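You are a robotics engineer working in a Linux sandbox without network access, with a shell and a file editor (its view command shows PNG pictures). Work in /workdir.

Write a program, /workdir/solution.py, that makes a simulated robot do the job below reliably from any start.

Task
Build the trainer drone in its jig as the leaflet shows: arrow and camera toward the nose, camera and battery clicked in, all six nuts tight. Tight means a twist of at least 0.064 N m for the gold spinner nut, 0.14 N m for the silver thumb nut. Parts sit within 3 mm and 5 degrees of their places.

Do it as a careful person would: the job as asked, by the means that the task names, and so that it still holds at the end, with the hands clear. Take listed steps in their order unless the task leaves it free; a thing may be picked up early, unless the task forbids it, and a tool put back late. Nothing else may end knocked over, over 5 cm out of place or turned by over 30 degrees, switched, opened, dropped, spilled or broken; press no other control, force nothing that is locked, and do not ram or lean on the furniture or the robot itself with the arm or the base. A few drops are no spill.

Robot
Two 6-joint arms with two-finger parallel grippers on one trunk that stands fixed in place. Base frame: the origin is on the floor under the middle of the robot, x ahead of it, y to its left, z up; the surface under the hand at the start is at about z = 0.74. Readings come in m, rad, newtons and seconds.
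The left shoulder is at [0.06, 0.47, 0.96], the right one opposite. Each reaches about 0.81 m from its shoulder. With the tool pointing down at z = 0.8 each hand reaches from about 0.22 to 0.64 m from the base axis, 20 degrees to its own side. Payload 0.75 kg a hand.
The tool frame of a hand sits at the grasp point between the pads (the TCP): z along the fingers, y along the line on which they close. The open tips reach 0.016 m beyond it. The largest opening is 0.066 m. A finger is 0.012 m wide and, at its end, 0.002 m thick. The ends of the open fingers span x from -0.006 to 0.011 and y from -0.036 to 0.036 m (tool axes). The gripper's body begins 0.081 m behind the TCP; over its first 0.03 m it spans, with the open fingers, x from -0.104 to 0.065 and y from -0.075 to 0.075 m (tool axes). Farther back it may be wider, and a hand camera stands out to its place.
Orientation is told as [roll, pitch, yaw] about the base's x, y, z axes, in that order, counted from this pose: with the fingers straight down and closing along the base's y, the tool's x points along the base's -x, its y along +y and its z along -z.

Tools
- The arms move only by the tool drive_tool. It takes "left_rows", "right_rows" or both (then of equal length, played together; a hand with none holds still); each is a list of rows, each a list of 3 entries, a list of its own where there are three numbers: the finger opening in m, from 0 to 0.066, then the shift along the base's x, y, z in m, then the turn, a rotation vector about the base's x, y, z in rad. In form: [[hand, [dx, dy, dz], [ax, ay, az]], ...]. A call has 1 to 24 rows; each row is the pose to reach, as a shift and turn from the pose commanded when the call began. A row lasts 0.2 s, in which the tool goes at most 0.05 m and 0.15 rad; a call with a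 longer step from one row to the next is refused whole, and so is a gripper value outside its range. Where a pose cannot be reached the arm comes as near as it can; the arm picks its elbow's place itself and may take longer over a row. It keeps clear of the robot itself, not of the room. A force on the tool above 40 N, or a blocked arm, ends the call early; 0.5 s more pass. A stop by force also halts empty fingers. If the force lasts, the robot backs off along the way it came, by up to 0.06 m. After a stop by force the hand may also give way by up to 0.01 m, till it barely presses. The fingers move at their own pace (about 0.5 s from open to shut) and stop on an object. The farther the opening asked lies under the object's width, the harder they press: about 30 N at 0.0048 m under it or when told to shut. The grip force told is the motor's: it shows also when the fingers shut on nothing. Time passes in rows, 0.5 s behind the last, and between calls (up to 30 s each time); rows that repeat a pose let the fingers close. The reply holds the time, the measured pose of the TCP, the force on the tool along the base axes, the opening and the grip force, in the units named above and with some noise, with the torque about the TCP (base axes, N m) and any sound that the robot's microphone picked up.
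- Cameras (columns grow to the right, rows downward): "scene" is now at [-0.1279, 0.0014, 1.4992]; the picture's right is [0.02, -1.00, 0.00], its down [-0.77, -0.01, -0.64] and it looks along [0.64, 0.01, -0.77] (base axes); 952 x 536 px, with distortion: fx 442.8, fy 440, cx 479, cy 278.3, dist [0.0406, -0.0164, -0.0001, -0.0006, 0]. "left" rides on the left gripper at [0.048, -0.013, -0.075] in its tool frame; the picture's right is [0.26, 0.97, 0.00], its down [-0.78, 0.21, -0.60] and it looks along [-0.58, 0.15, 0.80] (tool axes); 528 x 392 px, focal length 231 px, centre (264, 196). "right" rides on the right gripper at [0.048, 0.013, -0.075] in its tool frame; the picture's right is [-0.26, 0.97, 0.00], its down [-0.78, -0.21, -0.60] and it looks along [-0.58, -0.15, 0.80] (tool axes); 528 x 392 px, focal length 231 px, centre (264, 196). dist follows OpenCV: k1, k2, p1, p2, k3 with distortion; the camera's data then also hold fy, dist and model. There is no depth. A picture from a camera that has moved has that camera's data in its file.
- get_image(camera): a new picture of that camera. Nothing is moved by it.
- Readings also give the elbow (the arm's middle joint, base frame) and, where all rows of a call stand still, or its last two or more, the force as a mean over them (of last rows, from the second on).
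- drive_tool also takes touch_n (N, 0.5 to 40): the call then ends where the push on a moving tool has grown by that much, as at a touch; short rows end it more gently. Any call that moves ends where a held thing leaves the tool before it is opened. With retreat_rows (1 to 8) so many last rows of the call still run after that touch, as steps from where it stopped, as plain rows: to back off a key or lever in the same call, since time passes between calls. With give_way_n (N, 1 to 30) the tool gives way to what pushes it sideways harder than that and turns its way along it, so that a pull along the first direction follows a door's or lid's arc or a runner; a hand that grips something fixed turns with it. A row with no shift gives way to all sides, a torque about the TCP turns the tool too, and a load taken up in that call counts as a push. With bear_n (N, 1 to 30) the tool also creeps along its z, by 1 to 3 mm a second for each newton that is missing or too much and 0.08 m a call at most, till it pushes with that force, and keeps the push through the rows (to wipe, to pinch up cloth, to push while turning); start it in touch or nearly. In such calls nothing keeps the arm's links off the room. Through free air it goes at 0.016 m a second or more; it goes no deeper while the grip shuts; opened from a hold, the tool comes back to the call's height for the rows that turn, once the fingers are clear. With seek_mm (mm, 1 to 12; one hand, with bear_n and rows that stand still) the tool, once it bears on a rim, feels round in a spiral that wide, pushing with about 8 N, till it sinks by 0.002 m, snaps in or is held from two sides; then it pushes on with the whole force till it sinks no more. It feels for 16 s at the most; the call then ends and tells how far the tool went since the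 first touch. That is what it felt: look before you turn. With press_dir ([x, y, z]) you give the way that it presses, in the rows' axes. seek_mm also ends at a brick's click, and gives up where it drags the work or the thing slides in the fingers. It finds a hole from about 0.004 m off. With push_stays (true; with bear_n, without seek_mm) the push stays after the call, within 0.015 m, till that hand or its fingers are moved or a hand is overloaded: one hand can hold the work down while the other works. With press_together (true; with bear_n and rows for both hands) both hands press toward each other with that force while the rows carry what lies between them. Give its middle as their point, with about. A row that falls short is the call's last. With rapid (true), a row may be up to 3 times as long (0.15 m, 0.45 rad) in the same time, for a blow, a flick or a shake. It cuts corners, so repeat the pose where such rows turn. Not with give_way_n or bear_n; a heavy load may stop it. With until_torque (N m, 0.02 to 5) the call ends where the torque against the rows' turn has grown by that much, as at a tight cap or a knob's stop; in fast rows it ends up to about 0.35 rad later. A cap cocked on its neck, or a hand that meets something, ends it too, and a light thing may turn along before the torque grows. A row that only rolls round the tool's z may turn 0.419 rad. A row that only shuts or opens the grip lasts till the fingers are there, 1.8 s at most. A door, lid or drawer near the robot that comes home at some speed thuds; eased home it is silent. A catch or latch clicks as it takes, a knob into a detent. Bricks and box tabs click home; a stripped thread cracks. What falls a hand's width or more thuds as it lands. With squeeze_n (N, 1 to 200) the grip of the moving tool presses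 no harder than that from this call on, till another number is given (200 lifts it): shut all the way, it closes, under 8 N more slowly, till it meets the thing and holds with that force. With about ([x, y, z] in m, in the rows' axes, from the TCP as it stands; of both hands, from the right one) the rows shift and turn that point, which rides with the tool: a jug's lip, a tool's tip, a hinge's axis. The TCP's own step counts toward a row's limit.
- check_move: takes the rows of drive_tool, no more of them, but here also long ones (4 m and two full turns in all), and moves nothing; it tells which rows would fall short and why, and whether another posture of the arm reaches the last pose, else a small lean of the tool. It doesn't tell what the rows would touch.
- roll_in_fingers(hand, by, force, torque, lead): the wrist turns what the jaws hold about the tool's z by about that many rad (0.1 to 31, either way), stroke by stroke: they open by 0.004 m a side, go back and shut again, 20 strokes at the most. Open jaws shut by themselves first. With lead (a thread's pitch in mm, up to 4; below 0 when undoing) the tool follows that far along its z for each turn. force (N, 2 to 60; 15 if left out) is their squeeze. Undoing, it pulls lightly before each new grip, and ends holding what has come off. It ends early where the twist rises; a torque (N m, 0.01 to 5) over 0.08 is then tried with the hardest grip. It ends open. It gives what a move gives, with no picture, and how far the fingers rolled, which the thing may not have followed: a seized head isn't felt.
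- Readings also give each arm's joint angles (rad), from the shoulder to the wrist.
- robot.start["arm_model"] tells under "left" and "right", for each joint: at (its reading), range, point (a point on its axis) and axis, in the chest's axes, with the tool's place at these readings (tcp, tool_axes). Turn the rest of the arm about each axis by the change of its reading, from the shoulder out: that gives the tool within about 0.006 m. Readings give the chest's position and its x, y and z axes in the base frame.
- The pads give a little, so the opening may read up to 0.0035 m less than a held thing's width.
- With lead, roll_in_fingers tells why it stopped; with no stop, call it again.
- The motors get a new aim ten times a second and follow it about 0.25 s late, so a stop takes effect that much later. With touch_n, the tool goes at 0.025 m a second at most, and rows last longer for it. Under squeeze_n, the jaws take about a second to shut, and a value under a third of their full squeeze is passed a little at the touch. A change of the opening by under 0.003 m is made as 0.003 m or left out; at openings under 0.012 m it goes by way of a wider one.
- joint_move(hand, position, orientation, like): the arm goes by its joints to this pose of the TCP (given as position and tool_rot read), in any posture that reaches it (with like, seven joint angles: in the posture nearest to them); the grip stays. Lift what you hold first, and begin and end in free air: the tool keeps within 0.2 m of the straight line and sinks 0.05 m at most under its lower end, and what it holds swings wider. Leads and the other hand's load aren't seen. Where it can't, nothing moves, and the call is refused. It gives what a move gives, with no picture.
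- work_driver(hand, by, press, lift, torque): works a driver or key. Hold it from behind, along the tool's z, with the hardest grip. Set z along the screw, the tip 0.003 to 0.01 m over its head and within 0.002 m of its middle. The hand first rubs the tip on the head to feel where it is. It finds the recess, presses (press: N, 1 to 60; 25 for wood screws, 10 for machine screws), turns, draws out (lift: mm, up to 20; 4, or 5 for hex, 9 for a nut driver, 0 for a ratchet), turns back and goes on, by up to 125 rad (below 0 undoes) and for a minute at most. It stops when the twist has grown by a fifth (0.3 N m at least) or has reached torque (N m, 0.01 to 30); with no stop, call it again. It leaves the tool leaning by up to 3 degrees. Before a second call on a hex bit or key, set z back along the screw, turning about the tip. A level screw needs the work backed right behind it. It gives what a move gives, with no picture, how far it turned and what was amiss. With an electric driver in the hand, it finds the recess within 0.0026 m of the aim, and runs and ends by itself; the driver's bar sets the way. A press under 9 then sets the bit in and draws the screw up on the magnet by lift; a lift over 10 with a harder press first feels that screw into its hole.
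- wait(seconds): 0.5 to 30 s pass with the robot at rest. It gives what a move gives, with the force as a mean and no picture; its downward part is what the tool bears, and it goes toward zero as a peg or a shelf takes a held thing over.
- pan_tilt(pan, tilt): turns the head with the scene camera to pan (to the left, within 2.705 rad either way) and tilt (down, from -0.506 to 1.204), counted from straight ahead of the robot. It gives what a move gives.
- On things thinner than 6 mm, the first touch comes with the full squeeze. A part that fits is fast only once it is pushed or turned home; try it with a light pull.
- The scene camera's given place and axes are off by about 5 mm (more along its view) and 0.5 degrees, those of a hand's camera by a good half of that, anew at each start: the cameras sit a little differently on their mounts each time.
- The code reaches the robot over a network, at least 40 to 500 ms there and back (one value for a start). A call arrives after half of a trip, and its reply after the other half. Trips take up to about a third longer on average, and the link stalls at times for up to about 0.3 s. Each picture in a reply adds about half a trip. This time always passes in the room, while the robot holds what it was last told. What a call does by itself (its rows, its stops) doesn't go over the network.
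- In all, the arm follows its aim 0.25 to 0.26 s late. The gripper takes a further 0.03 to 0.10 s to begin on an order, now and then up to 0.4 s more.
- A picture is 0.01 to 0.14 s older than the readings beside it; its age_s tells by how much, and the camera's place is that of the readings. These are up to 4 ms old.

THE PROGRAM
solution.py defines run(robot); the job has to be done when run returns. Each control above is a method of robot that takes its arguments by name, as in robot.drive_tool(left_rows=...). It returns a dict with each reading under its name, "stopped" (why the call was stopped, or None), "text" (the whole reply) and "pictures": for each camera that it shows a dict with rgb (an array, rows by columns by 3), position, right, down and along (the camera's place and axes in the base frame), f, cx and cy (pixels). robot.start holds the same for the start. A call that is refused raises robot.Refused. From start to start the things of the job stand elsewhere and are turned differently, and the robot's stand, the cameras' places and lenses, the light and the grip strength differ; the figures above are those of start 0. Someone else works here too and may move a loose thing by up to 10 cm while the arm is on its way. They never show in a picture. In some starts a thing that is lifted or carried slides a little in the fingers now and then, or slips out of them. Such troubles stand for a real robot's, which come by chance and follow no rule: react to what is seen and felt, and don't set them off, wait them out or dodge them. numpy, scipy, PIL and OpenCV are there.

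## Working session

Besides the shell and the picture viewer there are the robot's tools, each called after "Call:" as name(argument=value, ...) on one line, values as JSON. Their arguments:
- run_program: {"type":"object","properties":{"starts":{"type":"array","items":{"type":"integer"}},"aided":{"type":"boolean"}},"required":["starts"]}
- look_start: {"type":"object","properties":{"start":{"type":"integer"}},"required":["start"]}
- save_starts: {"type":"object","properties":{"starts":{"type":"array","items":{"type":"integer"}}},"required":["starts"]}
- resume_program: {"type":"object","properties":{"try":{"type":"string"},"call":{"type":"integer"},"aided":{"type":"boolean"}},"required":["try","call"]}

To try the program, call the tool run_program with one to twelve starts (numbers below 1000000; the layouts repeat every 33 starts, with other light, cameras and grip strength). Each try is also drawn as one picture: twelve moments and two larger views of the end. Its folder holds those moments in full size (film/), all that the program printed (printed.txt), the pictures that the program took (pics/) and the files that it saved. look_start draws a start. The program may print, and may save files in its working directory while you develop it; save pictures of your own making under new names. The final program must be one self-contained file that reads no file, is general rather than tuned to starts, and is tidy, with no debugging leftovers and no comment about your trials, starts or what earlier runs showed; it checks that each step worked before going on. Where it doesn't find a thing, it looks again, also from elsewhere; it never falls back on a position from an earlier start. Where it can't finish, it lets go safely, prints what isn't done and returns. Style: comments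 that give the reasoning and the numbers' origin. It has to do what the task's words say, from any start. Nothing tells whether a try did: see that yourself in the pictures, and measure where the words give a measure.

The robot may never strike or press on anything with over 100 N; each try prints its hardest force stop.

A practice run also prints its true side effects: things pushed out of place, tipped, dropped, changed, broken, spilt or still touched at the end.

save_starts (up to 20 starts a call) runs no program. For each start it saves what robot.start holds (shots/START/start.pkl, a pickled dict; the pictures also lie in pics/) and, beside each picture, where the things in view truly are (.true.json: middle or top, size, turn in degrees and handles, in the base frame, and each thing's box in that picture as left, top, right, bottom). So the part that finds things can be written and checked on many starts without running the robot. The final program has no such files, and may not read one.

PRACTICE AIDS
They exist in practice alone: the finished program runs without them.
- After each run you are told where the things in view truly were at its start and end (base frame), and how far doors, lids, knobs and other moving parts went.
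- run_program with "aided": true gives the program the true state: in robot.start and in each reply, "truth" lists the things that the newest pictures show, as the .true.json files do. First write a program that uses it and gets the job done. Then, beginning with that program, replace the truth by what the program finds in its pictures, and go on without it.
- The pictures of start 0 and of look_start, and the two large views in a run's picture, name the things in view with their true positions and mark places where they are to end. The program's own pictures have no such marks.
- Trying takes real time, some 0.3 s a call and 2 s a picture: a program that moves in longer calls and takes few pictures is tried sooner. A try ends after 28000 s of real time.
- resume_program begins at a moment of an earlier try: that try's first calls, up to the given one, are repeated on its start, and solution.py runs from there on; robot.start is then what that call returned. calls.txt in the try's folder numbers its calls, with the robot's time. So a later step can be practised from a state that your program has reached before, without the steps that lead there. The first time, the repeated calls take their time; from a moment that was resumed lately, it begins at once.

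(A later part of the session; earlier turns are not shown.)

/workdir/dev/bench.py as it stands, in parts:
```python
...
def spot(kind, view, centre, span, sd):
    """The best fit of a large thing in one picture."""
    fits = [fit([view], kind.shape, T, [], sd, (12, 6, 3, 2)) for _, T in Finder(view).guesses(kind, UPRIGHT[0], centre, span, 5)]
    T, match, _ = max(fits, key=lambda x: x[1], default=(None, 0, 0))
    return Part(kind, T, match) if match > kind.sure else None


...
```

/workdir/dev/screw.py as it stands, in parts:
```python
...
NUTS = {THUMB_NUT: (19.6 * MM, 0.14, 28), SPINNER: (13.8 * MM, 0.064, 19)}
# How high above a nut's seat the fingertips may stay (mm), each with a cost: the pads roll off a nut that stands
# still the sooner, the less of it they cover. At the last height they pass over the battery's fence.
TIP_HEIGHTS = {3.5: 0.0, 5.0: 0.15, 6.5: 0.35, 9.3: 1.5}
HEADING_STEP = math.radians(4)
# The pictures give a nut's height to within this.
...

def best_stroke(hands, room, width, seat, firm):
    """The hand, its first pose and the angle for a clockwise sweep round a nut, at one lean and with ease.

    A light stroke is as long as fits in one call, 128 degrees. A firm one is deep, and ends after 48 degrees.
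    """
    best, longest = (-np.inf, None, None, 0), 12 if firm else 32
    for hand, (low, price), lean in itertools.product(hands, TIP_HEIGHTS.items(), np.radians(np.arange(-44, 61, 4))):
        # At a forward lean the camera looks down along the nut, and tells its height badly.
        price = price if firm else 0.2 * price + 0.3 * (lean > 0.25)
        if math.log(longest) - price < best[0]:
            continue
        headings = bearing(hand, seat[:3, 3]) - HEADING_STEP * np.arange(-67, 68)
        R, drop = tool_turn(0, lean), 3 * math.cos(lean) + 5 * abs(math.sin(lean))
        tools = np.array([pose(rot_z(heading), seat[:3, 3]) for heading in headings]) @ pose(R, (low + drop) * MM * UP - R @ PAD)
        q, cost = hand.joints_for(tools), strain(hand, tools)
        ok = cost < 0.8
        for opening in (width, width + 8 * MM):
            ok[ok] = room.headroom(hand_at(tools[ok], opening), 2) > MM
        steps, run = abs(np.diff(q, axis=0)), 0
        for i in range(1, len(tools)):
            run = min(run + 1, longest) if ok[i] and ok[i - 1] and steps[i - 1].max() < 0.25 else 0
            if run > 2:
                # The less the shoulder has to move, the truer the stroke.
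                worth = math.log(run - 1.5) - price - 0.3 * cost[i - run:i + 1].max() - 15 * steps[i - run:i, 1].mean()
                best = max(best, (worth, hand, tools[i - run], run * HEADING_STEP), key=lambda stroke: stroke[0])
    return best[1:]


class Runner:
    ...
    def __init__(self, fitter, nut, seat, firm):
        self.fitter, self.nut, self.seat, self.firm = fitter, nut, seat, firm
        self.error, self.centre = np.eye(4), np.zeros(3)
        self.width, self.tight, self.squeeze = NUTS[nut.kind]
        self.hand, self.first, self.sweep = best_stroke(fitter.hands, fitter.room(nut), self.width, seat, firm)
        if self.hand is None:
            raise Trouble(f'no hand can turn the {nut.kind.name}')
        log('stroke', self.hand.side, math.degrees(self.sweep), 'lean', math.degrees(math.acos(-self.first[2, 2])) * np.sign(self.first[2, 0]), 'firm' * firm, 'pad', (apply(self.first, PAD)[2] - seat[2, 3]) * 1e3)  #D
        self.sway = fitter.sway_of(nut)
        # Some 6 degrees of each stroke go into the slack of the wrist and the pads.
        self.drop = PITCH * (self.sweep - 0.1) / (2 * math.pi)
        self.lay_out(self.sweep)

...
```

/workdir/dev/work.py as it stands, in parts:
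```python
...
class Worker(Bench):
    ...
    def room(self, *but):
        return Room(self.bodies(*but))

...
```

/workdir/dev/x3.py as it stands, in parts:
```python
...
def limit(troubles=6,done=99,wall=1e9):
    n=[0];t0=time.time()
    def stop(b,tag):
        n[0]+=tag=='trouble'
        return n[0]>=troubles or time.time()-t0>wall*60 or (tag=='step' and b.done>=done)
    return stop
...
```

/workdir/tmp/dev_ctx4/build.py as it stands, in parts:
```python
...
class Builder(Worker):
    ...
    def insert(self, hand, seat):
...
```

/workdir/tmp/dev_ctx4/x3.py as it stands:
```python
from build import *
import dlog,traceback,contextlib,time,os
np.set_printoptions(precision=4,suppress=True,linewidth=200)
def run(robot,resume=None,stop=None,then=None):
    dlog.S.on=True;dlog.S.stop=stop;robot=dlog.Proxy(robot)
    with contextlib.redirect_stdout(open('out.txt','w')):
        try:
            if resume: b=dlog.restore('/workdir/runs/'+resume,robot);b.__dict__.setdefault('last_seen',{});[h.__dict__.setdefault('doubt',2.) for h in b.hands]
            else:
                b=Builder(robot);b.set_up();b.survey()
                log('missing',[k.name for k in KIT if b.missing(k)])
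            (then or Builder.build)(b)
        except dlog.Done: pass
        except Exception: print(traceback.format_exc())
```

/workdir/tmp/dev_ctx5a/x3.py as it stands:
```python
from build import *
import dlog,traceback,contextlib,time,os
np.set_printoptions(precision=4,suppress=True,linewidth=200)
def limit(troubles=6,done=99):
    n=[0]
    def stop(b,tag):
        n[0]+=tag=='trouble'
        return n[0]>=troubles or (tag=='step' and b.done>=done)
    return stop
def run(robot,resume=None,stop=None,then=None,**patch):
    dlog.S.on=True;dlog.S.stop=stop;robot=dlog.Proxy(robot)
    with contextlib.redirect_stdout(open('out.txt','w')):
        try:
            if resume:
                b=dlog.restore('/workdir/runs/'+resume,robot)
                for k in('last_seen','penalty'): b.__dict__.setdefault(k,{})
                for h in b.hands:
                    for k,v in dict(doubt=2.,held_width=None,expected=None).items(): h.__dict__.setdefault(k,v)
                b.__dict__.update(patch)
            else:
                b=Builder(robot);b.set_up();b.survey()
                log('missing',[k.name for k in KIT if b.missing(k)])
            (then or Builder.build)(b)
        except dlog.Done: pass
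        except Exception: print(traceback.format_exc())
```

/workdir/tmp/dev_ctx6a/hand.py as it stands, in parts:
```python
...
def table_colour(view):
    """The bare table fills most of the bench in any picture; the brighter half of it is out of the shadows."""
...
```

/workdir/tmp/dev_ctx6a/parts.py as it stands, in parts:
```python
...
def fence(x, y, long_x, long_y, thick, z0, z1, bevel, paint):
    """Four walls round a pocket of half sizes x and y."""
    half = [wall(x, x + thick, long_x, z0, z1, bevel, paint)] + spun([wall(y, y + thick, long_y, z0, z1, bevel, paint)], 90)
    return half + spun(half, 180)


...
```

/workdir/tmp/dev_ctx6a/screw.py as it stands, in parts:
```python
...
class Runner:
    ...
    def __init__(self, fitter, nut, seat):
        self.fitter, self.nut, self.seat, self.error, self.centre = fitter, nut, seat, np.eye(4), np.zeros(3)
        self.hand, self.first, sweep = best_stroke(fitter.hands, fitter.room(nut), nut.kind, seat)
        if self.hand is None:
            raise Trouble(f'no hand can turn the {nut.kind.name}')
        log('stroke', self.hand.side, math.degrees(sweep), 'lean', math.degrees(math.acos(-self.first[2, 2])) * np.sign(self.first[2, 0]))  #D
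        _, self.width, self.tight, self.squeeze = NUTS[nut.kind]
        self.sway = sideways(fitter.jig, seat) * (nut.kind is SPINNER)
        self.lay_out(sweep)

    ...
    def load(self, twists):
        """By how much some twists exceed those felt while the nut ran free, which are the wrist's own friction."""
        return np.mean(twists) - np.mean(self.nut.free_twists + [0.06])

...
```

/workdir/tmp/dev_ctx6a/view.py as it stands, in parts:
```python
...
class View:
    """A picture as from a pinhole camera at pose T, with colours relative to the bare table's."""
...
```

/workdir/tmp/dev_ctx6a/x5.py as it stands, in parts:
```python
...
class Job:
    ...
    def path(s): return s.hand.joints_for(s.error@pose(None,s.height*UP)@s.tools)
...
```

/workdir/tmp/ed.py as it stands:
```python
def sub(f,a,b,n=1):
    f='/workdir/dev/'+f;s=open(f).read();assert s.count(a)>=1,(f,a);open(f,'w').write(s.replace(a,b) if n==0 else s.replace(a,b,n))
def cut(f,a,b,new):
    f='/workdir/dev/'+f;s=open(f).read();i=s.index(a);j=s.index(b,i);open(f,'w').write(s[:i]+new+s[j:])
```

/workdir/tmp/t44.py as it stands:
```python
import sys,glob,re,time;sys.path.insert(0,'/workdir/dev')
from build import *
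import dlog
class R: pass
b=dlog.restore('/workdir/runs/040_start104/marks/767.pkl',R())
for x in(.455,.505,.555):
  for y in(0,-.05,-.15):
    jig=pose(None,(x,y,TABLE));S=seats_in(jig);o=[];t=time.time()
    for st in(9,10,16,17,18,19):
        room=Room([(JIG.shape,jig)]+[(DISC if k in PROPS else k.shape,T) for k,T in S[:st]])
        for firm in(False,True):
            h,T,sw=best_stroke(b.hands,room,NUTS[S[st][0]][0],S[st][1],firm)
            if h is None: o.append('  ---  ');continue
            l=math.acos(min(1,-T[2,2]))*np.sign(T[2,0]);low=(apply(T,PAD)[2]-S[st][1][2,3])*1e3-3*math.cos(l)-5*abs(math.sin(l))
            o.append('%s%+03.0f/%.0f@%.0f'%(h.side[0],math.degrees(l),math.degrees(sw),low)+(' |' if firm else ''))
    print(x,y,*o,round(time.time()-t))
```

```bash
cd /workdir/tmp; python - <<'E'
from ed import *
sub('screw.py',"""# How high above a nut's seat the fingertips may stay (mm), each with a cost: the pads roll off a nut that stands
# still the sooner, the less of it they cover. At the last height they pass over the battery's fence.
TIP_HEIGHTS = {3.5: 0.0, 5.0: 0.15, 6.5: 0.35, 9.3: 1.5}
""","""# How high above a nut's seat the fingertips may stay (mm), each with a cost: the pads roll off a nut that stands
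# still the sooner, the less of it they cover. At 9.3 mm they pass over the battery's fence.
TIP_HEIGHTS = {THUMB_NUT: {3.5: 0.0, 5.0: 0.15, 6.5: 0.35, 9.3: 1.7}, SPINNER: {3.5: 0.0, 5.0: 0.5}}
""")
sub('screw.py',"def best_stroke(hands, room, width, seat, firm):","def best_stroke(hands, room, kind, seat, firm):")
sub('screw.py',"    best, longest = (-np.inf, None, None, 0), 12 if firm else 32\n","    best, longest, width = (-np.inf, None, None, 0), 12 if firm else 32, NUTS[kind][0]\n")
sub('screw.py',"TIP_HEIGHTS.items()","TIP_HEIGHTS[kind].items()")
sub('screw.py',"fitter.room(nut), self.width, seat","fitter.room(nut), nut.kind, seat")
E
sed -i 's/NUTS\[S\[st\]\[0\]\]\[0\]/S[st][0]/; s/for x in(.455,.505,.555)/for x in(.555,)/; s/for y in(0,-.05,-.15)/for y in(0,-.05,-.1,-.15)/' t44.py; python t44.py; cat > t45.py <<'E'
import sys,glob,pickle;sys.path.insert(0,'/workdir/dev')
from build import *
from multiprocessing import Pool
def f(i):
    p=pickle.load(open(f'/workdir/shots/{i}/start.pkl','rb'))['pictures']['scene']
    s=spot(JIG,View(p,table_colour(View(p,1.0))),(0.45,0),(0.3,0.45),FLAT)
    return f'{i}:'+(f'{s.T[0,3]:.2f},{s.T[1,3]:.2f}' if s else '?')
print(*Pool(4).map(f,range(33)))
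E
python t45.py; nproc
```

```text
0.555 0 r-48/56@9 l+44/20@7 | r-36/112@9 l+36/48@7 | l-44/72@4 l-40/48@3 | r-44/72@4 r-40/48@3 | l+00/128@3 l+00/48@3 | r+00/128@3 r+00/48@3 | 2
0.555 -0.05 r-44/80@9 r+44/36@7 | r-12/112@9 r-36/48@4 | l-48/48@4 l-48/48@4 | r-40/96@3 r-36/48@4 | l-12/128@3 l-12/48@3 | r+00/128@3 r+00/48@3 | 2
0.555 -0.1 r-40/104@9 r-40/48@6 | r-04/128@9 r+24/48@5 |   ---     ---   r-36/108@4 r-28/48@3 | r-12/112@3 r-16/48@4 | r+00/128@3 r+00/48@3 | 3
0.555 -0.15 r-32/120@9 r-32/48@7 | r+00/128@9 r+24/48@5 | r-52/20@3 r-52/20@3 | r-32/128@4 r-20/48@4 | r-04/128@4 r-04/48@4 | r+00/128@3 r+00/48@3 | 3
0:0.51,-0.05 1:0.46,0.11 2:0.51,-0.10 3:0.51,0.01 4:0.51,-0.04 5:0.46,-0.00 6:0.55,-0.01 7:0.52,-0.14 8:0.51,0.00 9:0.46,0.00 10:0.49,0.00 11:0.55,-0.05 12:0.51,-0.09 13:0.51,-0.07 14:0.54,-0.05 15:0.50,0.04 16:0.45,-0.04 17:0.50,0.05 18:0.51,0.04 19:0.51,-0.10 20:0.50,-0.10 21:0.45,0.01 22:0.51,0.05 23:0.51,0.15 24:0.50,-0.01 25:0.49,-0.00 26:0.45,0.00 27:0.52,-0.11 28:0.55,-0.01 29:0.50,-0.06 30:0.50,0.04 31:0.50,-0.15 32:0.49,-0.10
2
```

```bash
cd /workdir; cat solution.py; ls dev; wc -l dev/*.py; ls runs | tail -5
```

```text
import sys;sys.path.insert(0,'/workdir/dev')
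import x3
def run(robot): x3.run(robot,stop=x3.limit(10,99,80))
__pycache__
arm.py
bench.py
build.py
calib.py
dbg.py
dlog.py
ex.py
find.py
fitter.py
geo.py
hand.py
head.txt
kin.py
paints.py
parts.py
plan.py
pm.py
screw.py
shape.py
view.py
work.py
x1.py
x2.py
x3.py
x4.py
x5.py
x6.py
x7.py
x8.py
x9.py
    56 dev/arm.py
   206 dev/bench.py
   243 dev/build.py
   122 dev/calib.py
    62 dev/dbg.py
    53 dev/dlog.py
    45 dev/ex.py
   113 dev/find.py
   206 dev/fitter.py
    80 dev/geo.py
   228 dev/hand.py
    28 dev/kin.py
    62 dev/paints.py
   231 dev/parts.py
   320 dev/plan.py
    79 dev/pm.py
   227 dev/screw.py
    94 dev/shape.py
   190 dev/view.py
   263 dev/work.py
    60 dev/x1.py
    26 dev/x2.py
    31 dev/x3.py
    48 dev/x4.py
   100 dev/x5.py
    41 dev/x6.py
    81 dev/x7.py
    27 dev/x8.py
    45 dev/x9.py
  3367 total
040_start104
040_start105
040_start106
040_start107
040_start108
```

```bash
cd /workdir/dev; cat screw.py build.py
```

```text
from fitter import *
#--
PITCH = 0.8 * MM
# For each kind of nut: its width, the twist that counts as tight, and the squeeze for tightening. The pads slip at
# 0.4 to 0.7 times the squeeze times the width, which is well over that twist and too little to strip the thread.
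NUTS = {THUMB_NUT: (19.6 * MM, 0.14, 28), SPINNER: (13.8 * MM, 0.064, 19)}
# How high above a nut's seat the fingertips may stay (mm), each with a cost: the pads roll off a nut that stands
# still the sooner, the less of it they cover. At 9.3 mm they pass over the battery's fence.
TIP_HEIGHTS = {THUMB_NUT: {3.5: 0.0, 5.0: 0.15, 6.5: 0.35, 9.3: 1.7}, SPINNER: {3.5: 0.0, 5.0: 0.5}}
HEADING_STEP = math.radians(4)
# The pictures give a nut's height to within this.
HEIGHT_DOUBT = 1.2 * MM
# A nut that stands lower than this may be on its seat already.
NEARLY_DOWN = 2.8 * MM


def best_stroke(hands, room, kind, seat, firm):
    """The hand, its first pose and the angle for a clockwise sweep round a nut, at one lean and with ease.

    A light stroke is as long as fits in one call, 128 degrees. A firm one is deep, and ends after 48 degrees.
    """
    best, longest, width = (-np.inf, None, None, 0), 12 if firm else 32, NUTS[kind][0]
    for hand, (low, price), lean in itertools.product(hands, TIP_HEIGHTS[kind].items(), np.radians(np.arange(-44, 61, 4))):
        # At a forward lean the camera looks down along the nut, and tells its height badly.
        price = price if firm else 0.2 * price + 0.3 * (lean > 0.25)
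        if math.log(longest) - price < best[0]:
            continue
        headings = bearing(hand, seat[:3, 3]) - HEADING_STEP * np.arange(-67, 68)
        R, drop = tool_turn(0, lean), 3 * math.cos(lean) + 5 * abs(math.sin(lean))
        tools = np.array([pose(rot_z(heading), seat[:3, 3]) for heading in headings]) @ pose(R, (low + drop) * MM * UP - R @ PAD)
        q, cost = hand.joints_for(tools), strain(hand, tools)
        ok = cost < 0.8
        for opening in (width, width + 8 * MM):
            ok[ok] = room.headroom(hand_at(tools[ok], opening), 2) > MM
        steps, run = abs(np.diff(q, axis=0)), 0
        for i in range(1, len(tools)):
            run = min(run + 1, longest) if ok[i] and ok[i - 1] and steps[i - 1].max() < 0.25 else 0
            if run > 2:
                # The less the shoulder has to move, the truer the stroke.
                worth = math.log(run - 1.5) - price - 0.3 * cost[i - run:i + 1].max() - 15 * steps[i - run:i, 1].mean()
                best = max(best, (worth, hand, tools[i - run], run * HEADING_STEP), key=lambda stroke: stroke[0])
    return best[1:]


class Runner:
    """Turns a nut clockwise, stroke by stroke. The tool cannot stand upright so far out, so it sweeps round a cone.

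    Its poses are laid out round the nut's seat. error is how the jig appears shifted to the hand in this posture.
    """

    def __init__(self, fitter, nut, seat, firm):
        self.fitter, self.nut, self.seat, self.firm = fitter, nut, seat, firm
        self.error, self.centre = np.eye(4), np.zeros(3)
        self.width, self.tight, self.squeeze = NUTS[nut.kind]
        self.hand, self.first, self.sweep = best_stroke(fitter.hands, fitter.room(nut), nut.kind, seat, firm)
        if self.hand is None:
            raise Trouble(f'no hand can turn the {nut.kind.name}')
        log('stroke', self.hand.side, math.degrees(self.sweep), 'lean', math.degrees(math.acos(-self.first[2, 2])) * np.sign(self.first[2, 0]), 'firm' * firm, 'pad', (apply(self.first, PAD)[2] - seat[2, 3]) * 1e3)  #D
        self.sway = fitter.sway_of(nut)
        # Some 6 degrees of each stroke go into the slack of the wrist and the pads.
        self.drop = PITCH * (self.sweep - 0.1) / (2 * math.pi)
        self.lay_out(self.sweep)

    def lay_out(self, sweep):
        """Divides a sweep into rows of 8 degrees, with three shorter ones at each end."""
        count = np.arange(round(sweep / (2 * HEADING_STEP)) + 3)
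        shares = np.cumsum(np.r_[0, np.minimum(4, 1 + np.minimum(count, count[::-1]))])
        self.shares = shares / shares[-1]
        self.laid_out = np.array([turned(self.first, rot_z(-sweep * share), self.seat[:3, 3]) for share in self.shares])

    @property
    def tools(self):
        return pose(None, self.centre) @ self.laid_out

    @property
    def height(self):
        return self.nut.T[2, 3] - self.seat[2, 3]

    @property
    def twist(self):
        """The twist about the nut's axis. Only the torque about the tool's own is free of the large joints' friction."""
        axis = self.hand.reading[:3, 2]
        return self.hand.reply[self.hand.side + '_ft_torque'] @ axis / axis[2]

    def miss(self, k):
        return apply(self.hand.T, PAD) - apply(self.tools[k], PAD)

    def path_through(self, tools):
        """Joint angles for some poses and a last, slight clockwise roll, so that the wrist's friction always reads alike."""
        path = self.hand.joints_for(tools)
        return np.vstack([path, path[-1] + (0, 0, 0, 0, 0, 0.02 * MIRROR[self.hand.side])])

    def approach(self):
        """Comes down round the nut at the sweep's end, and looks at it from there and from the sweep's start."""
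        hand, fitter = self.hand, self.fitter
        hand.opening = self.width + 0.013
        fitter.travel(hand, shifted(self.tools[-1], 0.025 * UP))
        shots = [hand.look()]
        self.error = fitter.locate_frame(shots, self.nut.middle, self.error)
        self.aim_at(shots)
        hand.opening = self.width + 0.010
        hand.go(self.tools[-1], 0.04, free=False)
        shots = self.look_both_ways()
        self.error = fitter.locate_frame(shots, self.nut.middle, self.error)
        self.aim_at(shots)

    def aim_at(self, shots):
        """Measures the nut, and centres the strokes on it. A motor arm that has swivelled is drawn back a little."""
        fitter, nut = self.fitter, self.nut
        others = [(part.kind.shape, self.error @ part.T) for part in fitter.fixtures[:1] + fitter.built if part.kind not in PROPS and part is not nut]
        # Only the two ends of a long stroke differ enough for their pictures to give a height.
        gauges = len(shots) > 1 and not self.firm
        T = fitter.find_nut(shots, nut, self.error @ nut.T, others, (2 if gauges else 0.3) * MM)
        log('nut', self.height * 1e3, '->', ((inv(self.error @ self.seat) @ T)[:3, 3] * 1e3).round(1), truth('nut', self.seat))  #D
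        nut.T = pose(self.seat[:3, :3], (inv(self.error) @ T)[:3, 3])
        if gauges:
            nut.to_go = max(0.0, self.height) + HEIGHT_DOUBT
        swivel = (nut.T - self.seat)[:3, 3] @ self.sway
        self.centre = T[:3, 3] - self.seat[:3, 3] - self.height * UP - np.clip(swivel, -MM, MM) * self.sway

    def swing_back(self):
        """Opens the fingers and goes back to the sweep's start in an arch, which keeps them off what lies below."""
        hand = self.hand
        arch = np.array([shifted(T, 4 * MM * UP * math.sin(math.pi * share) ** 0.5) for T, share in zip(self.tools, self.shares)])
        path = self.path_through(arch[::-1])
        back = hand.leads(path)
        hand.send([back[0], self.width + 0.009, *back[1:], back[-1], back[-1]])
        hand.learn_aim(path[-1])

    def look_both_ways(self):
        first = self.hand.look()
        self.swing_back()
        return [first, self.hand.look()]

    def get_round(self):
        """Makes sure that the open fingers stand round the nut at the sweep's start."""
        if norm(self.miss(0)) > 2.5 * MM:
            log('  again', self.miss(0) * 1e3)  #D
            self.hand.go(shifted(self.tools[0], 0.008 * UP), 0.05)
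            self.hand.go(self.tools[0], 0.04)
            if self.hand.settle(self.tools[0]) > 4 * MM:
                raise Trouble(f'the fingers do not get round the {self.nut.kind.name}')

    def stroke(self, squeeze):
        """Grips the nut and sweeps round. Returns by how much the twist then exceeds that on the open hand."""
        hand, idle = self.hand, self.twist
        self.get_round()
        start = self.miss(0)  #D
        self.nut.T, self.nut.to_go = shifted(self.nut.T, -np.clip(self.height, 0, self.drop) * UP), self.nut.to_go - self.drop
        # The hand bears down a little while it grips, so as not to lift the drone. No nut takes as much as 0.8 N m.
        ahead = hand.leads(self.path_through(pose(None, -0.7 * MM * UP) @ self.tools))
        try:
            hand.send([0.0, ahead[0], *ahead, ahead[-1]], squeeze_n=squeeze, until_torque=0.8)
        except Stopped:
            # Mostly the pads have rolled off the nut, which they do only when it stands still.
            self.nut.to_go -= PITCH / 2
            raise
        log('  stroke', squeeze, (start * 1e3).round(1), (self.miss(-1) * 1e3).round(1), hand.width * 1e3, hand.reply[hand.side + '_grip_force'], 'tz', self.twist, idle, self.twist - idle)  #D
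        if abs(hand.width - self.width) > 3.5 * MM or hand.heard('crack'):
            raise Trouble(f'the {self.nut.kind.name} gives way')
        return self.twist - idle

    def turn(self, drop, squeeze, astray=np.inf):
        """Strokes that should lower the nut by drop, unless one ends astray, and a look. Returns the drop that is due."""
        for count in range(1, math.ceil(drop / self.drop) + 1):
            self.stroke(squeeze)
            if count * self.drop >= drop or norm(self.miss(-1)[:2]) > astray:
                break
            self.swing_back()
        self.hand.send([self.width + 0.009] * 2)
        self.aim_at(self.look_both_ways())
        return count * self.drop

    def run_down(self, lowest):
        """Turns the nut down to a height with a light grip, looking after every two turns at the most."""
        before, due, stalls = self.height, 0.0, 0
        while self.height > lowest + 0.3 * MM:
            due += self.turn(min(2 * PITCH, self.height - lowest), 10 + 3 * stalls, 3 * MM)
            if due > PITCH:
                stalls += before - self.height < 0.4 * due
                before, due = self.height, 0.0
            if stalls and self.height < NEARLY_DOWN:
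                return
            if stalls > 2:
                if self.height > THREAD[self.nut.kind] - MM:
                    self.fitter.unseat(self.nut)
                raise Trouble(f'the {self.nut.kind.name} does not run down')

    def feel(self):
        """The twist that the nut holds. It rises and falls with the nut's facets, so the strokes differ in length."""
        twists = []
        for share in (1.0, 0.8, 0.6) * 2:
            self.lay_out(share * self.sweep)
            twists.append(self.stroke(self.squeeze))
            self.swing_back()
        self.lay_out(self.sweep)
        log('  FEEL', np.round(twists, 2))  #D
        return sorted(twists)[-2]

    def tighten(self):
        """Makes the strokes that are still to go, in the last of which the pads slip, and measures the twist.

        The wrist's torque is a rough gauge, so it also does if the nut has had three more turns than it has room for.
        """
        while self.nut.to_go > -3 * PITCH:
            drop = min(PITCH, self.nut.to_go - 4 * self.drop)
            if drop < self.drop and self.feel() > self.tight:
                return
            self.turn(drop if drop >= self.drop else PITCH / 2, self.squeeze)

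    def draw(self, shift):
        """Grips the nut and draws it aside.

        That takes up to 6 N, for which the soft arm has to aim up to 25 mm farther, and about 2 mm spring back.
        """
        hand, way = self.hand, unit(shift)
        self.centre = self.centre + np.clip((self.nut.T - self.seat)[:3, 3] @ self.sway, -MM, MM) * self.sway
        self.get_round()
        hand.send([0.0] * 3, squeeze_n=self.squeeze)
        start = hand.T
        for reach in np.arange(0.005, 0.03, 0.003):
            hand.go(shifted(start, reach * (way - 0.15 * UP)), 0.03, free=False)
            log('  draw', reach * 1e3, (hand.T - start)[:3, 3] * 1e3)  #D
            if (hand.T - start)[:3, 3] @ way > norm(shift) + 0.5 * MM:
                break
        hand.send([hand.idle(hand.q)] * 2)
        self.fitter.let_go(hand)
from screw import *
#--


class Builder(Fitter):
    """Goes through the leaflet's steps."""

    def part_of(self, step):
        return next((part for part in self.built if part.step == step), None)

    def open_seats(self):
        return [seat for step, seat in enumerate(seats_in(self.jig)) if not self.part_of(step)]

    def plan(self, part, seat):
        return next_move(self.hands, part, alike(part.kind, seat), self.room(part), self.jig, self.penalty.get(part.kind, 0.0))

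    def plan_aside(self, part, keep_off=()):
        """The best carry of a part to a spot that stays free, and from where it can go on to its seat."""
        seat = next(seat for kind, seat in self.open_seats() if kind is part.kind)
        to_come = [(DISC if kind in PROPS else kind.shape, T) for kind, T in self.open_seats()]
        return by_relay(self.hands, part, alike(part.kind, shifted(seat, THREAD.get(part.kind, 0) * UP)), self.room(part),
                        Room(self.bodies(part) + to_come + list(keep_off)), self.jig, self.penalty.get(part.kind, 0.0))

    def effort(self, part, room):
        """The cost of the best grip by which a part can be picked up at all."""
        return min(cheapest(part.kind, ease(hand, part.kind, part.T), [(room, part.T)])[0] for hand in self.hands)

    def shut_in_by(self, kind, seat):
        """A loose part that would be hard to pick up once a seat is filled, or that lies in the way of filling it."""
        body = (DISC if kind in PROPS else kind.shape), seat
        spare = [part for part in self.loose if part.kind is not kind and norm(part.middle - apply(seat, kind.shape.middle)) < 0.2]
        for part in spare:
            now, then = (self.effort(part, Room(self.bodies(part) + more)) for more in ([], [body]))
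            if np.isfinite(now) and then > max(now + 0.8, 3.0):
                return part
        return None

    def in_way_of(self, part):
        """The loose part without which another could be picked up most easily."""
        near = [other for other in self.loose if other is not part and norm(other.middle - part.middle) < 0.1 + other.kind.shape.radius]
        return min(near, key=lambda other: min(self.effort(part, self.room(part, other)), 50) + norm(other.middle - part.middle), default=None)

    def next_carry(self, kind, seat):
        """The part to be carried next for a step, and a function that plans that carry."""
        part = self.shut_in_by(kind, seat)
        if part:
            return part, lambda: self.plan_aside(part)
        parts = sorted((part for part in self.loose if part.kind is kind), key=lambda part: norm(part.middle - seat[:3, 3]))
        # A part that is on its way already, or that was put wrongly, is taken first.
        wanted = self.last_carried if self.last_carried in parts else parts[0]
        if not wanted.inspected or np.isfinite(self.effort(wanted, self.room(wanted))) or not self.in_way_of(wanted):
            return wanted, lambda: self.plan(wanted, seat)
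        part = self.in_way_of(wanted)
        return part, lambda: self.plan_aside(part, [(DISC, pose(None, wanted.middle + 0.04 * UP))])

    def build_in(self, hand, part, step):
        part.step = step
        self.built.append(part)
        if hand.doubt > 3 or clearance(hand, self.room(), [hand.q]) < 0.02:
            self.lift(hand)
        if part.kind not in NUTS:
            self.check(hand, part)

    def carry(self, step):
        """Makes one carry toward filling a step's seat."""
        kind, seat = seats_in(self.jig)[step]
        seat = shifted(self.seat_on_host(kind, seat), THREAD.get(kind, 0) * UP)
        if self.missing(kind) and (kind in self.last_seen or not any(part.kind is kind for part in self.loose)):
            self.search(kind)
        part, plan = self.next_carry(kind, seat)
        hand = plan().hand or self.nearest(part.middle)
        self.inspect(hand, part)
        home = min(alike(kind, seat), key=lambda T: gap(T, part.T)[1])
        home = shifted(home, np.clip((part.T - home)[2, 3], -THREAD.get(kind, 0), 0) * UP)
        if part.kind is kind and kind not in CLICKING and tilt_of(part.T) < 0.1 and norm(
                apply(part.T, kind.mates) - apply(home, kind.mates)).max() < (3 if kind.host else 6) * MM:
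            # It slipped out of the fingers right over its seat, or it is a nut that was lost from sight on its stud.
            self.loose.remove(part)
            return self.build_in(hand, Part(kind, home), step)
        move = plan()
        if not np.isfinite(move.cost):
            raise Trouble(f'no hand gets at the {part.kind.name}')
        log('move', part.kind.name, move.hand.side, move.cost, move.final, show(move.goal), 'hold', grips_of(part.kind).centre[move.grip] * 1e3, 'lean', math.degrees(math.acos(-(part.T @ grips_of(part.kind).T[move.grip])[2, 2])))  #D
        if move.hand is not hand:
            self.inspect(move.hand, part)
        before = self.penalty.get(part.kind, 0.0)
        self.take(move.hand, part, move.grip)
        mark(self, 'held')  #D
        if move.final:
            self.build_in(move.hand, self.insert(move.hand, move.goal), step)
        else:
            self.set_down(move.hand, move.goal)
            self.last_carried = self.loose[-1]
        self.penalty[part.kind] = 0.0 if move.final else before

    def fill(self, step):
        """Carries until a step's seat is filled, and returns the part in it."""
        for _ in range(8):
            if self.part_of(step):
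                return self.part_of(step)
            self.carry(step)
        raise Trouble(f'the {seats_in(self.jig)[step][0].name} does not get to its place')

    def runner(self, step, firm):
        runner = Runner(self, self.fill(step), seats_in(self.jig)[step][1], firm)
        runner.approach()
        return runner

    def height(self, step):
        return (self.fill(step).T - seats_in(self.jig)[step][1])[2, 3]

    def run_down(self, step, lowest):
        """Runs a nut down to a height above its seat, unless it is nearly down already."""
        if self.height(step) > NEARLY_DOWN:
            runner = self.runner(step, False)
            runner.run_down(lowest)
            self.lift(runner.hand)

    def tighten(self, step, times=1):
        """Tightens a nut, unless that was done so many times, and sees that it is down on its seat."""
        nut = self.fill(step)
        if nut.tightenings < times:
            runner = self.runner(step, True)
            runner.tighten()
            self.lift(runner.hand)
            self.view_nut(nut)
            log('TIGHT', self.height(step) * 1e3, truth('nut', nut.T))  #D
            if self.height(step) > NEARLY_DOWN:
                raise Trouble(f'the {nut.kind.name} is not down on its seat')
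            nut.T, nut.to_go, nut.tightenings = shifted(nut.T, -self.height(step) * UP), 0.0, times

    def true_up(self, step):
        """Tightening may swivel a motor's arm on its pins. This draws it back by its nut, if need be.

        The motor is twice as far from the pins as the arm's middle, so a little more than 3 mm there is let pass in the end.
        """
        self.do(step)
        nut, seat = self.part_of(step), seats_in(self.jig)[step][1]
        while nut.draws < 3:
            self.view_nut(nut)
            nut.T = shifted(nut.T, -self.height(step) * UP)
            self.swivel(self.host(SPINNER, seat), nut.T[:3, 3])
            off = (nut.T - seat)[:3, 3] @ self.sway_of(nut)
            log('true up', off * 1e3, truth('nut', seat))  #D
            if abs(off) < (2.4 + 0.4 * nut.draws) * MM:
                return
            nut.draws += 1
            runner = self.runner(step, False)
            runner.draw(-off * runner.sway)
            self.lift(runner.hand)
            nut.T = seat

    def seat_frame(self):
        """The frame lies loose in the jig and may have ridden up on a tab. If so, presses it down at its middle."""
        frame = self.joined(part for part in self.built if part.kind.host and part.kind not in ARMS)
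        top = max(self.built, key=lambda part: part.middle[2] - norm((part.middle - self.jig[:3, 3])[:2]))
        point, corners = apply(top.T, (0, 0, top.kind.shape.high[2])), np.array([(x, y, 0.024) for x in (-0.088, 0.064) for y in (-0.028, 0.028)])
        hand = self.nearest(point)
        for attempt in range(3):
            shots = self.pictures_of(hand, point - 0.04 * UP, 0.21, JIG.shape)
            T, match, _ = max((fit(shots, frame, self.jig @ pose(rot_y(tilt), abs(tilt) * 0.076 * UP), [], [MM, MM, 2 * MM, 0.03, 0.03, 0.02], (5, 3, 2), 400)
                               for tilt in (0, 0.03, -0.03)), key=lambda found: found[1])
            raised_by = (apply(T, corners) - apply(self.jig, corners))[:, 2].max()
            log('frame raised', raised_by * 1e3, show(inv(self.jig) @ T), match)  #D
            for shot in shots: note('frame', shot, [(frame, T)], [(JIG.shape, self.jig)])  #D
            if raised_by < (1.8 + 0.6 * attempt) * MM:
                return
            hand.opening = 0.0
            tools = np.array([pose(R, point + 6 * MM * UP - R @ PAD) for lean in np.arange(0, 1, 0.1) for R in [tool_turn(bearing(hand, point), lean)]])
            tool = tools[np.argmin(strain(hand, tools) + tools[:, 2, 2])]
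            self.travel(hand, shifted(tool, 0.02 * UP))
            hand.go(tool, 0.04)
            for newtons in (12, 1):
                hand.bear(newtons)
            self.lift(hand)
        raise Trouble('the frame does not lie flat in the jig')

    def do(self, step):
        kind, seat = seats_in(self.jig)[step]
        if kind in PROPS and not self.part_of(step):
            arm = self.host(kind, seat)
            arm.T = self.measure(self.nearest(seat[:3, 3]), arm)[0].T
        self.fill(step)
        if kind is SPINNER:
            self.run_down(step, 0.3 * MM)
            self.tighten(step)
        elif kind is THUMB_NUT and seats_in(self.jig)[step + 1][0] is THUMB_NUT:
            # One thumb nut alone would tip the plates like a see-saw, so the first waits just short of its seat.
            self.run_down(step, 0.9 * MM)
        elif kind is THUMB_NUT:
            self.run_down(step - 1, 0.9 * MM)
            # The light strokes cover little of a low thumb nut, so they end before it can stall.
            self.run_down(step, 1.8 * MM)
            for k, times in ((step, 1), (step - 1, 1), (step, 2)):
                self.tighten(k, times)

    def persist(self, action, *arguments):
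        """Tries something until it works, clearing up after each mishap."""
        for attempt in range(14):
            try:
                self.recover()
                if attempt and any(part.kind is TRAY for part in self.built) and action != self.seat_frame:
                    self.seat_frame()
                return action(*arguments)
            except Exception as trouble:
                # Besides a Trouble this may be a call that the robot refuses, or a fit that has no picture to go by.
                log('TROUBLE', trouble, '' if isinstance(trouble, Trouble) else __import__('traceback').format_exc())  #D
                mark(self, 'trouble')  #D
                why = trouble
        raise Trouble(why)

    def build(self, first=0):
        for step in range(first, len(seats_in(self.jig))):
            self.done = step  #D
            mark(self, 'step')  #D
            self.persist(self.do, step)
        for nut in [part for part in self.built if part.kind is SPINNER]:
            self.persist(self.true_up, nut.step)
        self.persist(self.seat_frame)

    def withdraw(self):
        """Sets down whatever is still held, and takes both hands clear of the bench."""
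        self.persist(self.rest, self.hands)

    def undone(self):
        unfitted = [f'{KIT[kind] - fitted} {kind.name} not fitted' for kind in KIT
                    for fitted in [sum(part.kind is kind for part in self.built)] if fitted < KIT[kind]]
        return unfitted + [f'a {part.kind.name} not tight' for part in self.built if part.kind in NUTS and not part.tightenings]


def run(robot):
    builder = Builder(robot)
    try:
        builder.persist(builder.set_up)
        builder.persist(builder.survey)
        builder.build()
        print('The drone is built.')
    except Trouble as trouble:
        print(f'Stopped because {trouble}. Not done:', ', '.join(builder.undone()) or 'the last check')
    try:
        builder.withdraw()
    except Trouble as trouble:
        print(f'The hands are not parked, because {trouble}.')
```

```bash
cd /workdir/dev; cat x3.py dlog.py; cat ../make.py; cat head.txt
```

```text
from build import *
import build
import dlog,traceback,contextlib,time,os
np.set_printoptions(precision=4,suppress=True,linewidth=200)
def limit(troubles=6,done=99,wall=1e9):
    n=[0];t0=time.time()
    def stop(b,tag):
        n[0]+=tag=='trouble'
        return n[0]>=troubles or time.time()-t0>wall*60 or (tag=='step' and b.done>=done)
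    return stop
def run(robot,resume=None,stop=None,then=None,**patch):
    t0=time.time();dlog.S.on=True;dlog.S.stop=stop;robot=dlog.Proxy(robot)
    with contextlib.redirect_stdout(open('out.txt','w')):
        try:
            if resume:
                b=dlog.restore('/workdir/runs/'+resume,robot)
                for k in('last_seen','penalty'): b.__dict__.setdefault(k,{})
                for h in b.hands:
                    for k,v in dict(doubt=2.,held_width=None,expected=None).items(): h.__dict__.setdefault(k,v)
                b.__dict__.update(patch);b.__dict__.setdefault('last_carried',None)
                for h in b.hands: h.__dict__.setdefault('clicked',False)
                for i,p in enumerate(b.built):
                    if p.step is None: p.step=i
            else:
                b=Builder(robot);b.persist(b.set_up);b.persist(b.survey)
                log('missing',[k.name for k in KIT if b.missing(k)])
            then(b) if then else b.build(getattr(b,'done',0))
            b.withdraw();log('FINISHED',b.undone())
        except dlog.Done: pass
        except Exception: print(traceback.format_exc())
        import resource;log('END rss',resource.getrusage(0).ru_maxrss//1024,'cpu',time.process_time(),'clock',dlog.S.clock,'wall',time.time()-t0)
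"""development only: logging, overlay pictures, checkpoints"""
import numpy as np,pickle,sys,time,math
class S: t0=time.time();calls=0;n=0;on=False;truth={};clock=0;pics=True;stop=None
def show(T):
    from geo import turn_of
    return '['+' '.join(f'{x*1e3:.1f}' for x in T[:3,3])+' | '+' '.join(f'{math.degrees(x):.1f}' for x in turn_of(T))+']'
def log(*a):
    if S.on: print(f'{S.calls:4d}',*[f'{x:.2f}' if isinstance(x,float) else np.round(x,3) if isinstance(x,np.ndarray) else x for x in a],flush=True)
def note(tag,view,bodies,others=[]):
    if not(S.on and S.pics): return
    S.n+=1;import copy
    v=dict(rgb=view.rgb,white=view.white,T=view.T,f=view.f,centre=view.centre,size=view.size)
    import os;os.makedirs('notes',exist_ok=True)
    from parts import KIT,JIG,RACK,PEG_BOARD,LEAFLET
    names={id(k.shape):k.name for k in list(KIT)+[JIG,RACK,PEG_BOARD,LEAFLET]}
    enc=lambda L:[(names.get(id(s)) or s.solids,T) for s,T in L]
    pickle.dump((v,enc(bodies),enc(others)),open(f'notes/{S.calls:04d}_{S.n:04d}_{tag.replace(" ","-")}.pkl','wb'))
class P(pickle.Pickler):
    def persistent_id(s,o):
        if type(o).__name__=='Kind': return ('kind',o.name)
        if type(o).__name__=='Proxy': return ('robot',0)
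class U(pickle.Unpickler):
    def persistent_load(s,p):
        from parts import KIT,JIG,RACK,PEG_BOARD,LEAFLET
        return s.robot if p[0]=='robot' else {k.name:k for k in list(KIT)+[JIG,RACK,PEG_BOARD,LEAFLET]}[p[1]]
class Done(BaseException): pass
def mark(b,tag):
    if not S.on: return
    import os;os.makedirs('marks',exist_ok=True)
    P(open(f'marks/{S.calls}.pkl','wb')).dump(b);log('MARK',tag,f'clock {S.clock:.0f} cpu {time.process_time():.0f} wall {time.time()-S.t0:.0f} step {getattr(b,"done",-1)}')
    if S.stop and S.stop(b,tag): raise Done
def restore(path,robot):
    u=U(open(path,'rb'));u.robot=robot;S.calls=int(path.split('/')[-1][:-4]);return u.load()
class Proxy:
    def __init__(s,r): s.r=r;s.start=r.start;s.Refused=r.Refused;s.f=open('replies.txt','w')
    def __getattr__(s,name):
        def call(**k):
            S.calls+=1
            try: o=getattr(s.r,name)(**k)
            except s.r.Refused as e: log('REFUSED',name,e);raise
            S.clock=o.get('clock',S.clock)
            if o.get('truth'):
                S.truth=o['truth']
                with open('truth.txt','a') as f: f.write(f'{S.calls} '+'; '.join(f"{t['name']} {t.get('centre')} z{t.get('foot_top_z')} y{t.get('yaw')} t{t.get('tilt')}" for t in S.truth)+'\n')
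            if name!='get_image': s.f.write(f'--- {S.calls} {name} { {a:b for a,b in k.items() if "rows" not in a} }\n{o["text"]}\n');s.f.flush()
            if o.get('stopped'): log('STOP',name,o['stopped'])
            for l in o['text'].split('\n'):
                if 'heard' in l: log('SOUND',l)
            return o
        return call
def truth(name,seat,near=.06):
    t=sorted([t for t in S.truth if name in t['name']],key=lambda t:math.dist(t['centre'][:2],seat[:2,3]))
    return t and math.dist(t[0]['centre'][:2],seat[:2,3])<near and (t[0]['centre'][:2],t[0]['foot_top_z'][0],t[0]['yaw'],t[0]['tilt']) or ''
"""joins dev modules into one file: python make.py OUT [debug]"""
import sys,re
order='geo paints shape view parts arm find hand calib bench plan work fitter screw build'.split()
titles=dict(geo=None,paints='Colours',shape='Shapes',view='Pictures, and fitting shapes to them',parts='The kit',arm='The arms',find='Spotting parts',
 hand='Steering a hand',calib='Calibration',bench='Taking stock of the bench',plan='Choosing grips and carries',work='Carrying',fitter='Fitting',screw='Screwing',build='The job')
debug=len(sys.argv)>2
out=[open('/workdir/dev/head.txt').read().rstrip('\n')]
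for m in order:
    s=open(f'/workdir/dev/{m}.py').read()
    if '#--\n' in s: s=s.split('#--\n',1)[1]
    lines=[l for l in s.split('\n') if debug or not l.endswith('#D')]
    s='\n'.join(lines).strip('\n')
    if m=='geo': out[0]+='\n'+s;continue
    out.append(f'# {"-"*4} {titles[m]} '.ljust(118,'-')+('\n\n\n' if re.match('def |class ',s) else '\n\n')+s)
open(sys.argv[1],'w').write('\n\n\n'.join(out)+'\n')
"""Builds the trainer drone in its jig, in the order of its leaflet.

The arms' readings are off by several millimetres, so each arm first calibrates itself on the jig. Parts are found by
fitting models of them to the edges in the pictures. Every part is measured before it is gripped, in the fingers, and
again in its seat; a step that fails its check is cleared up and tried anew.
"""
```

```bash
cd /workdir; cat > solution.py <<'E'
import sys;sys.path.insert(0,'/workdir/dev')
import x3
def run(robot): x3.run(robot,stop=x3.limit(16,99,85))
E
cd dev && python -c "import build" && cp -r ../dev ../tmp/dev_041
```

```text
(no output)
```

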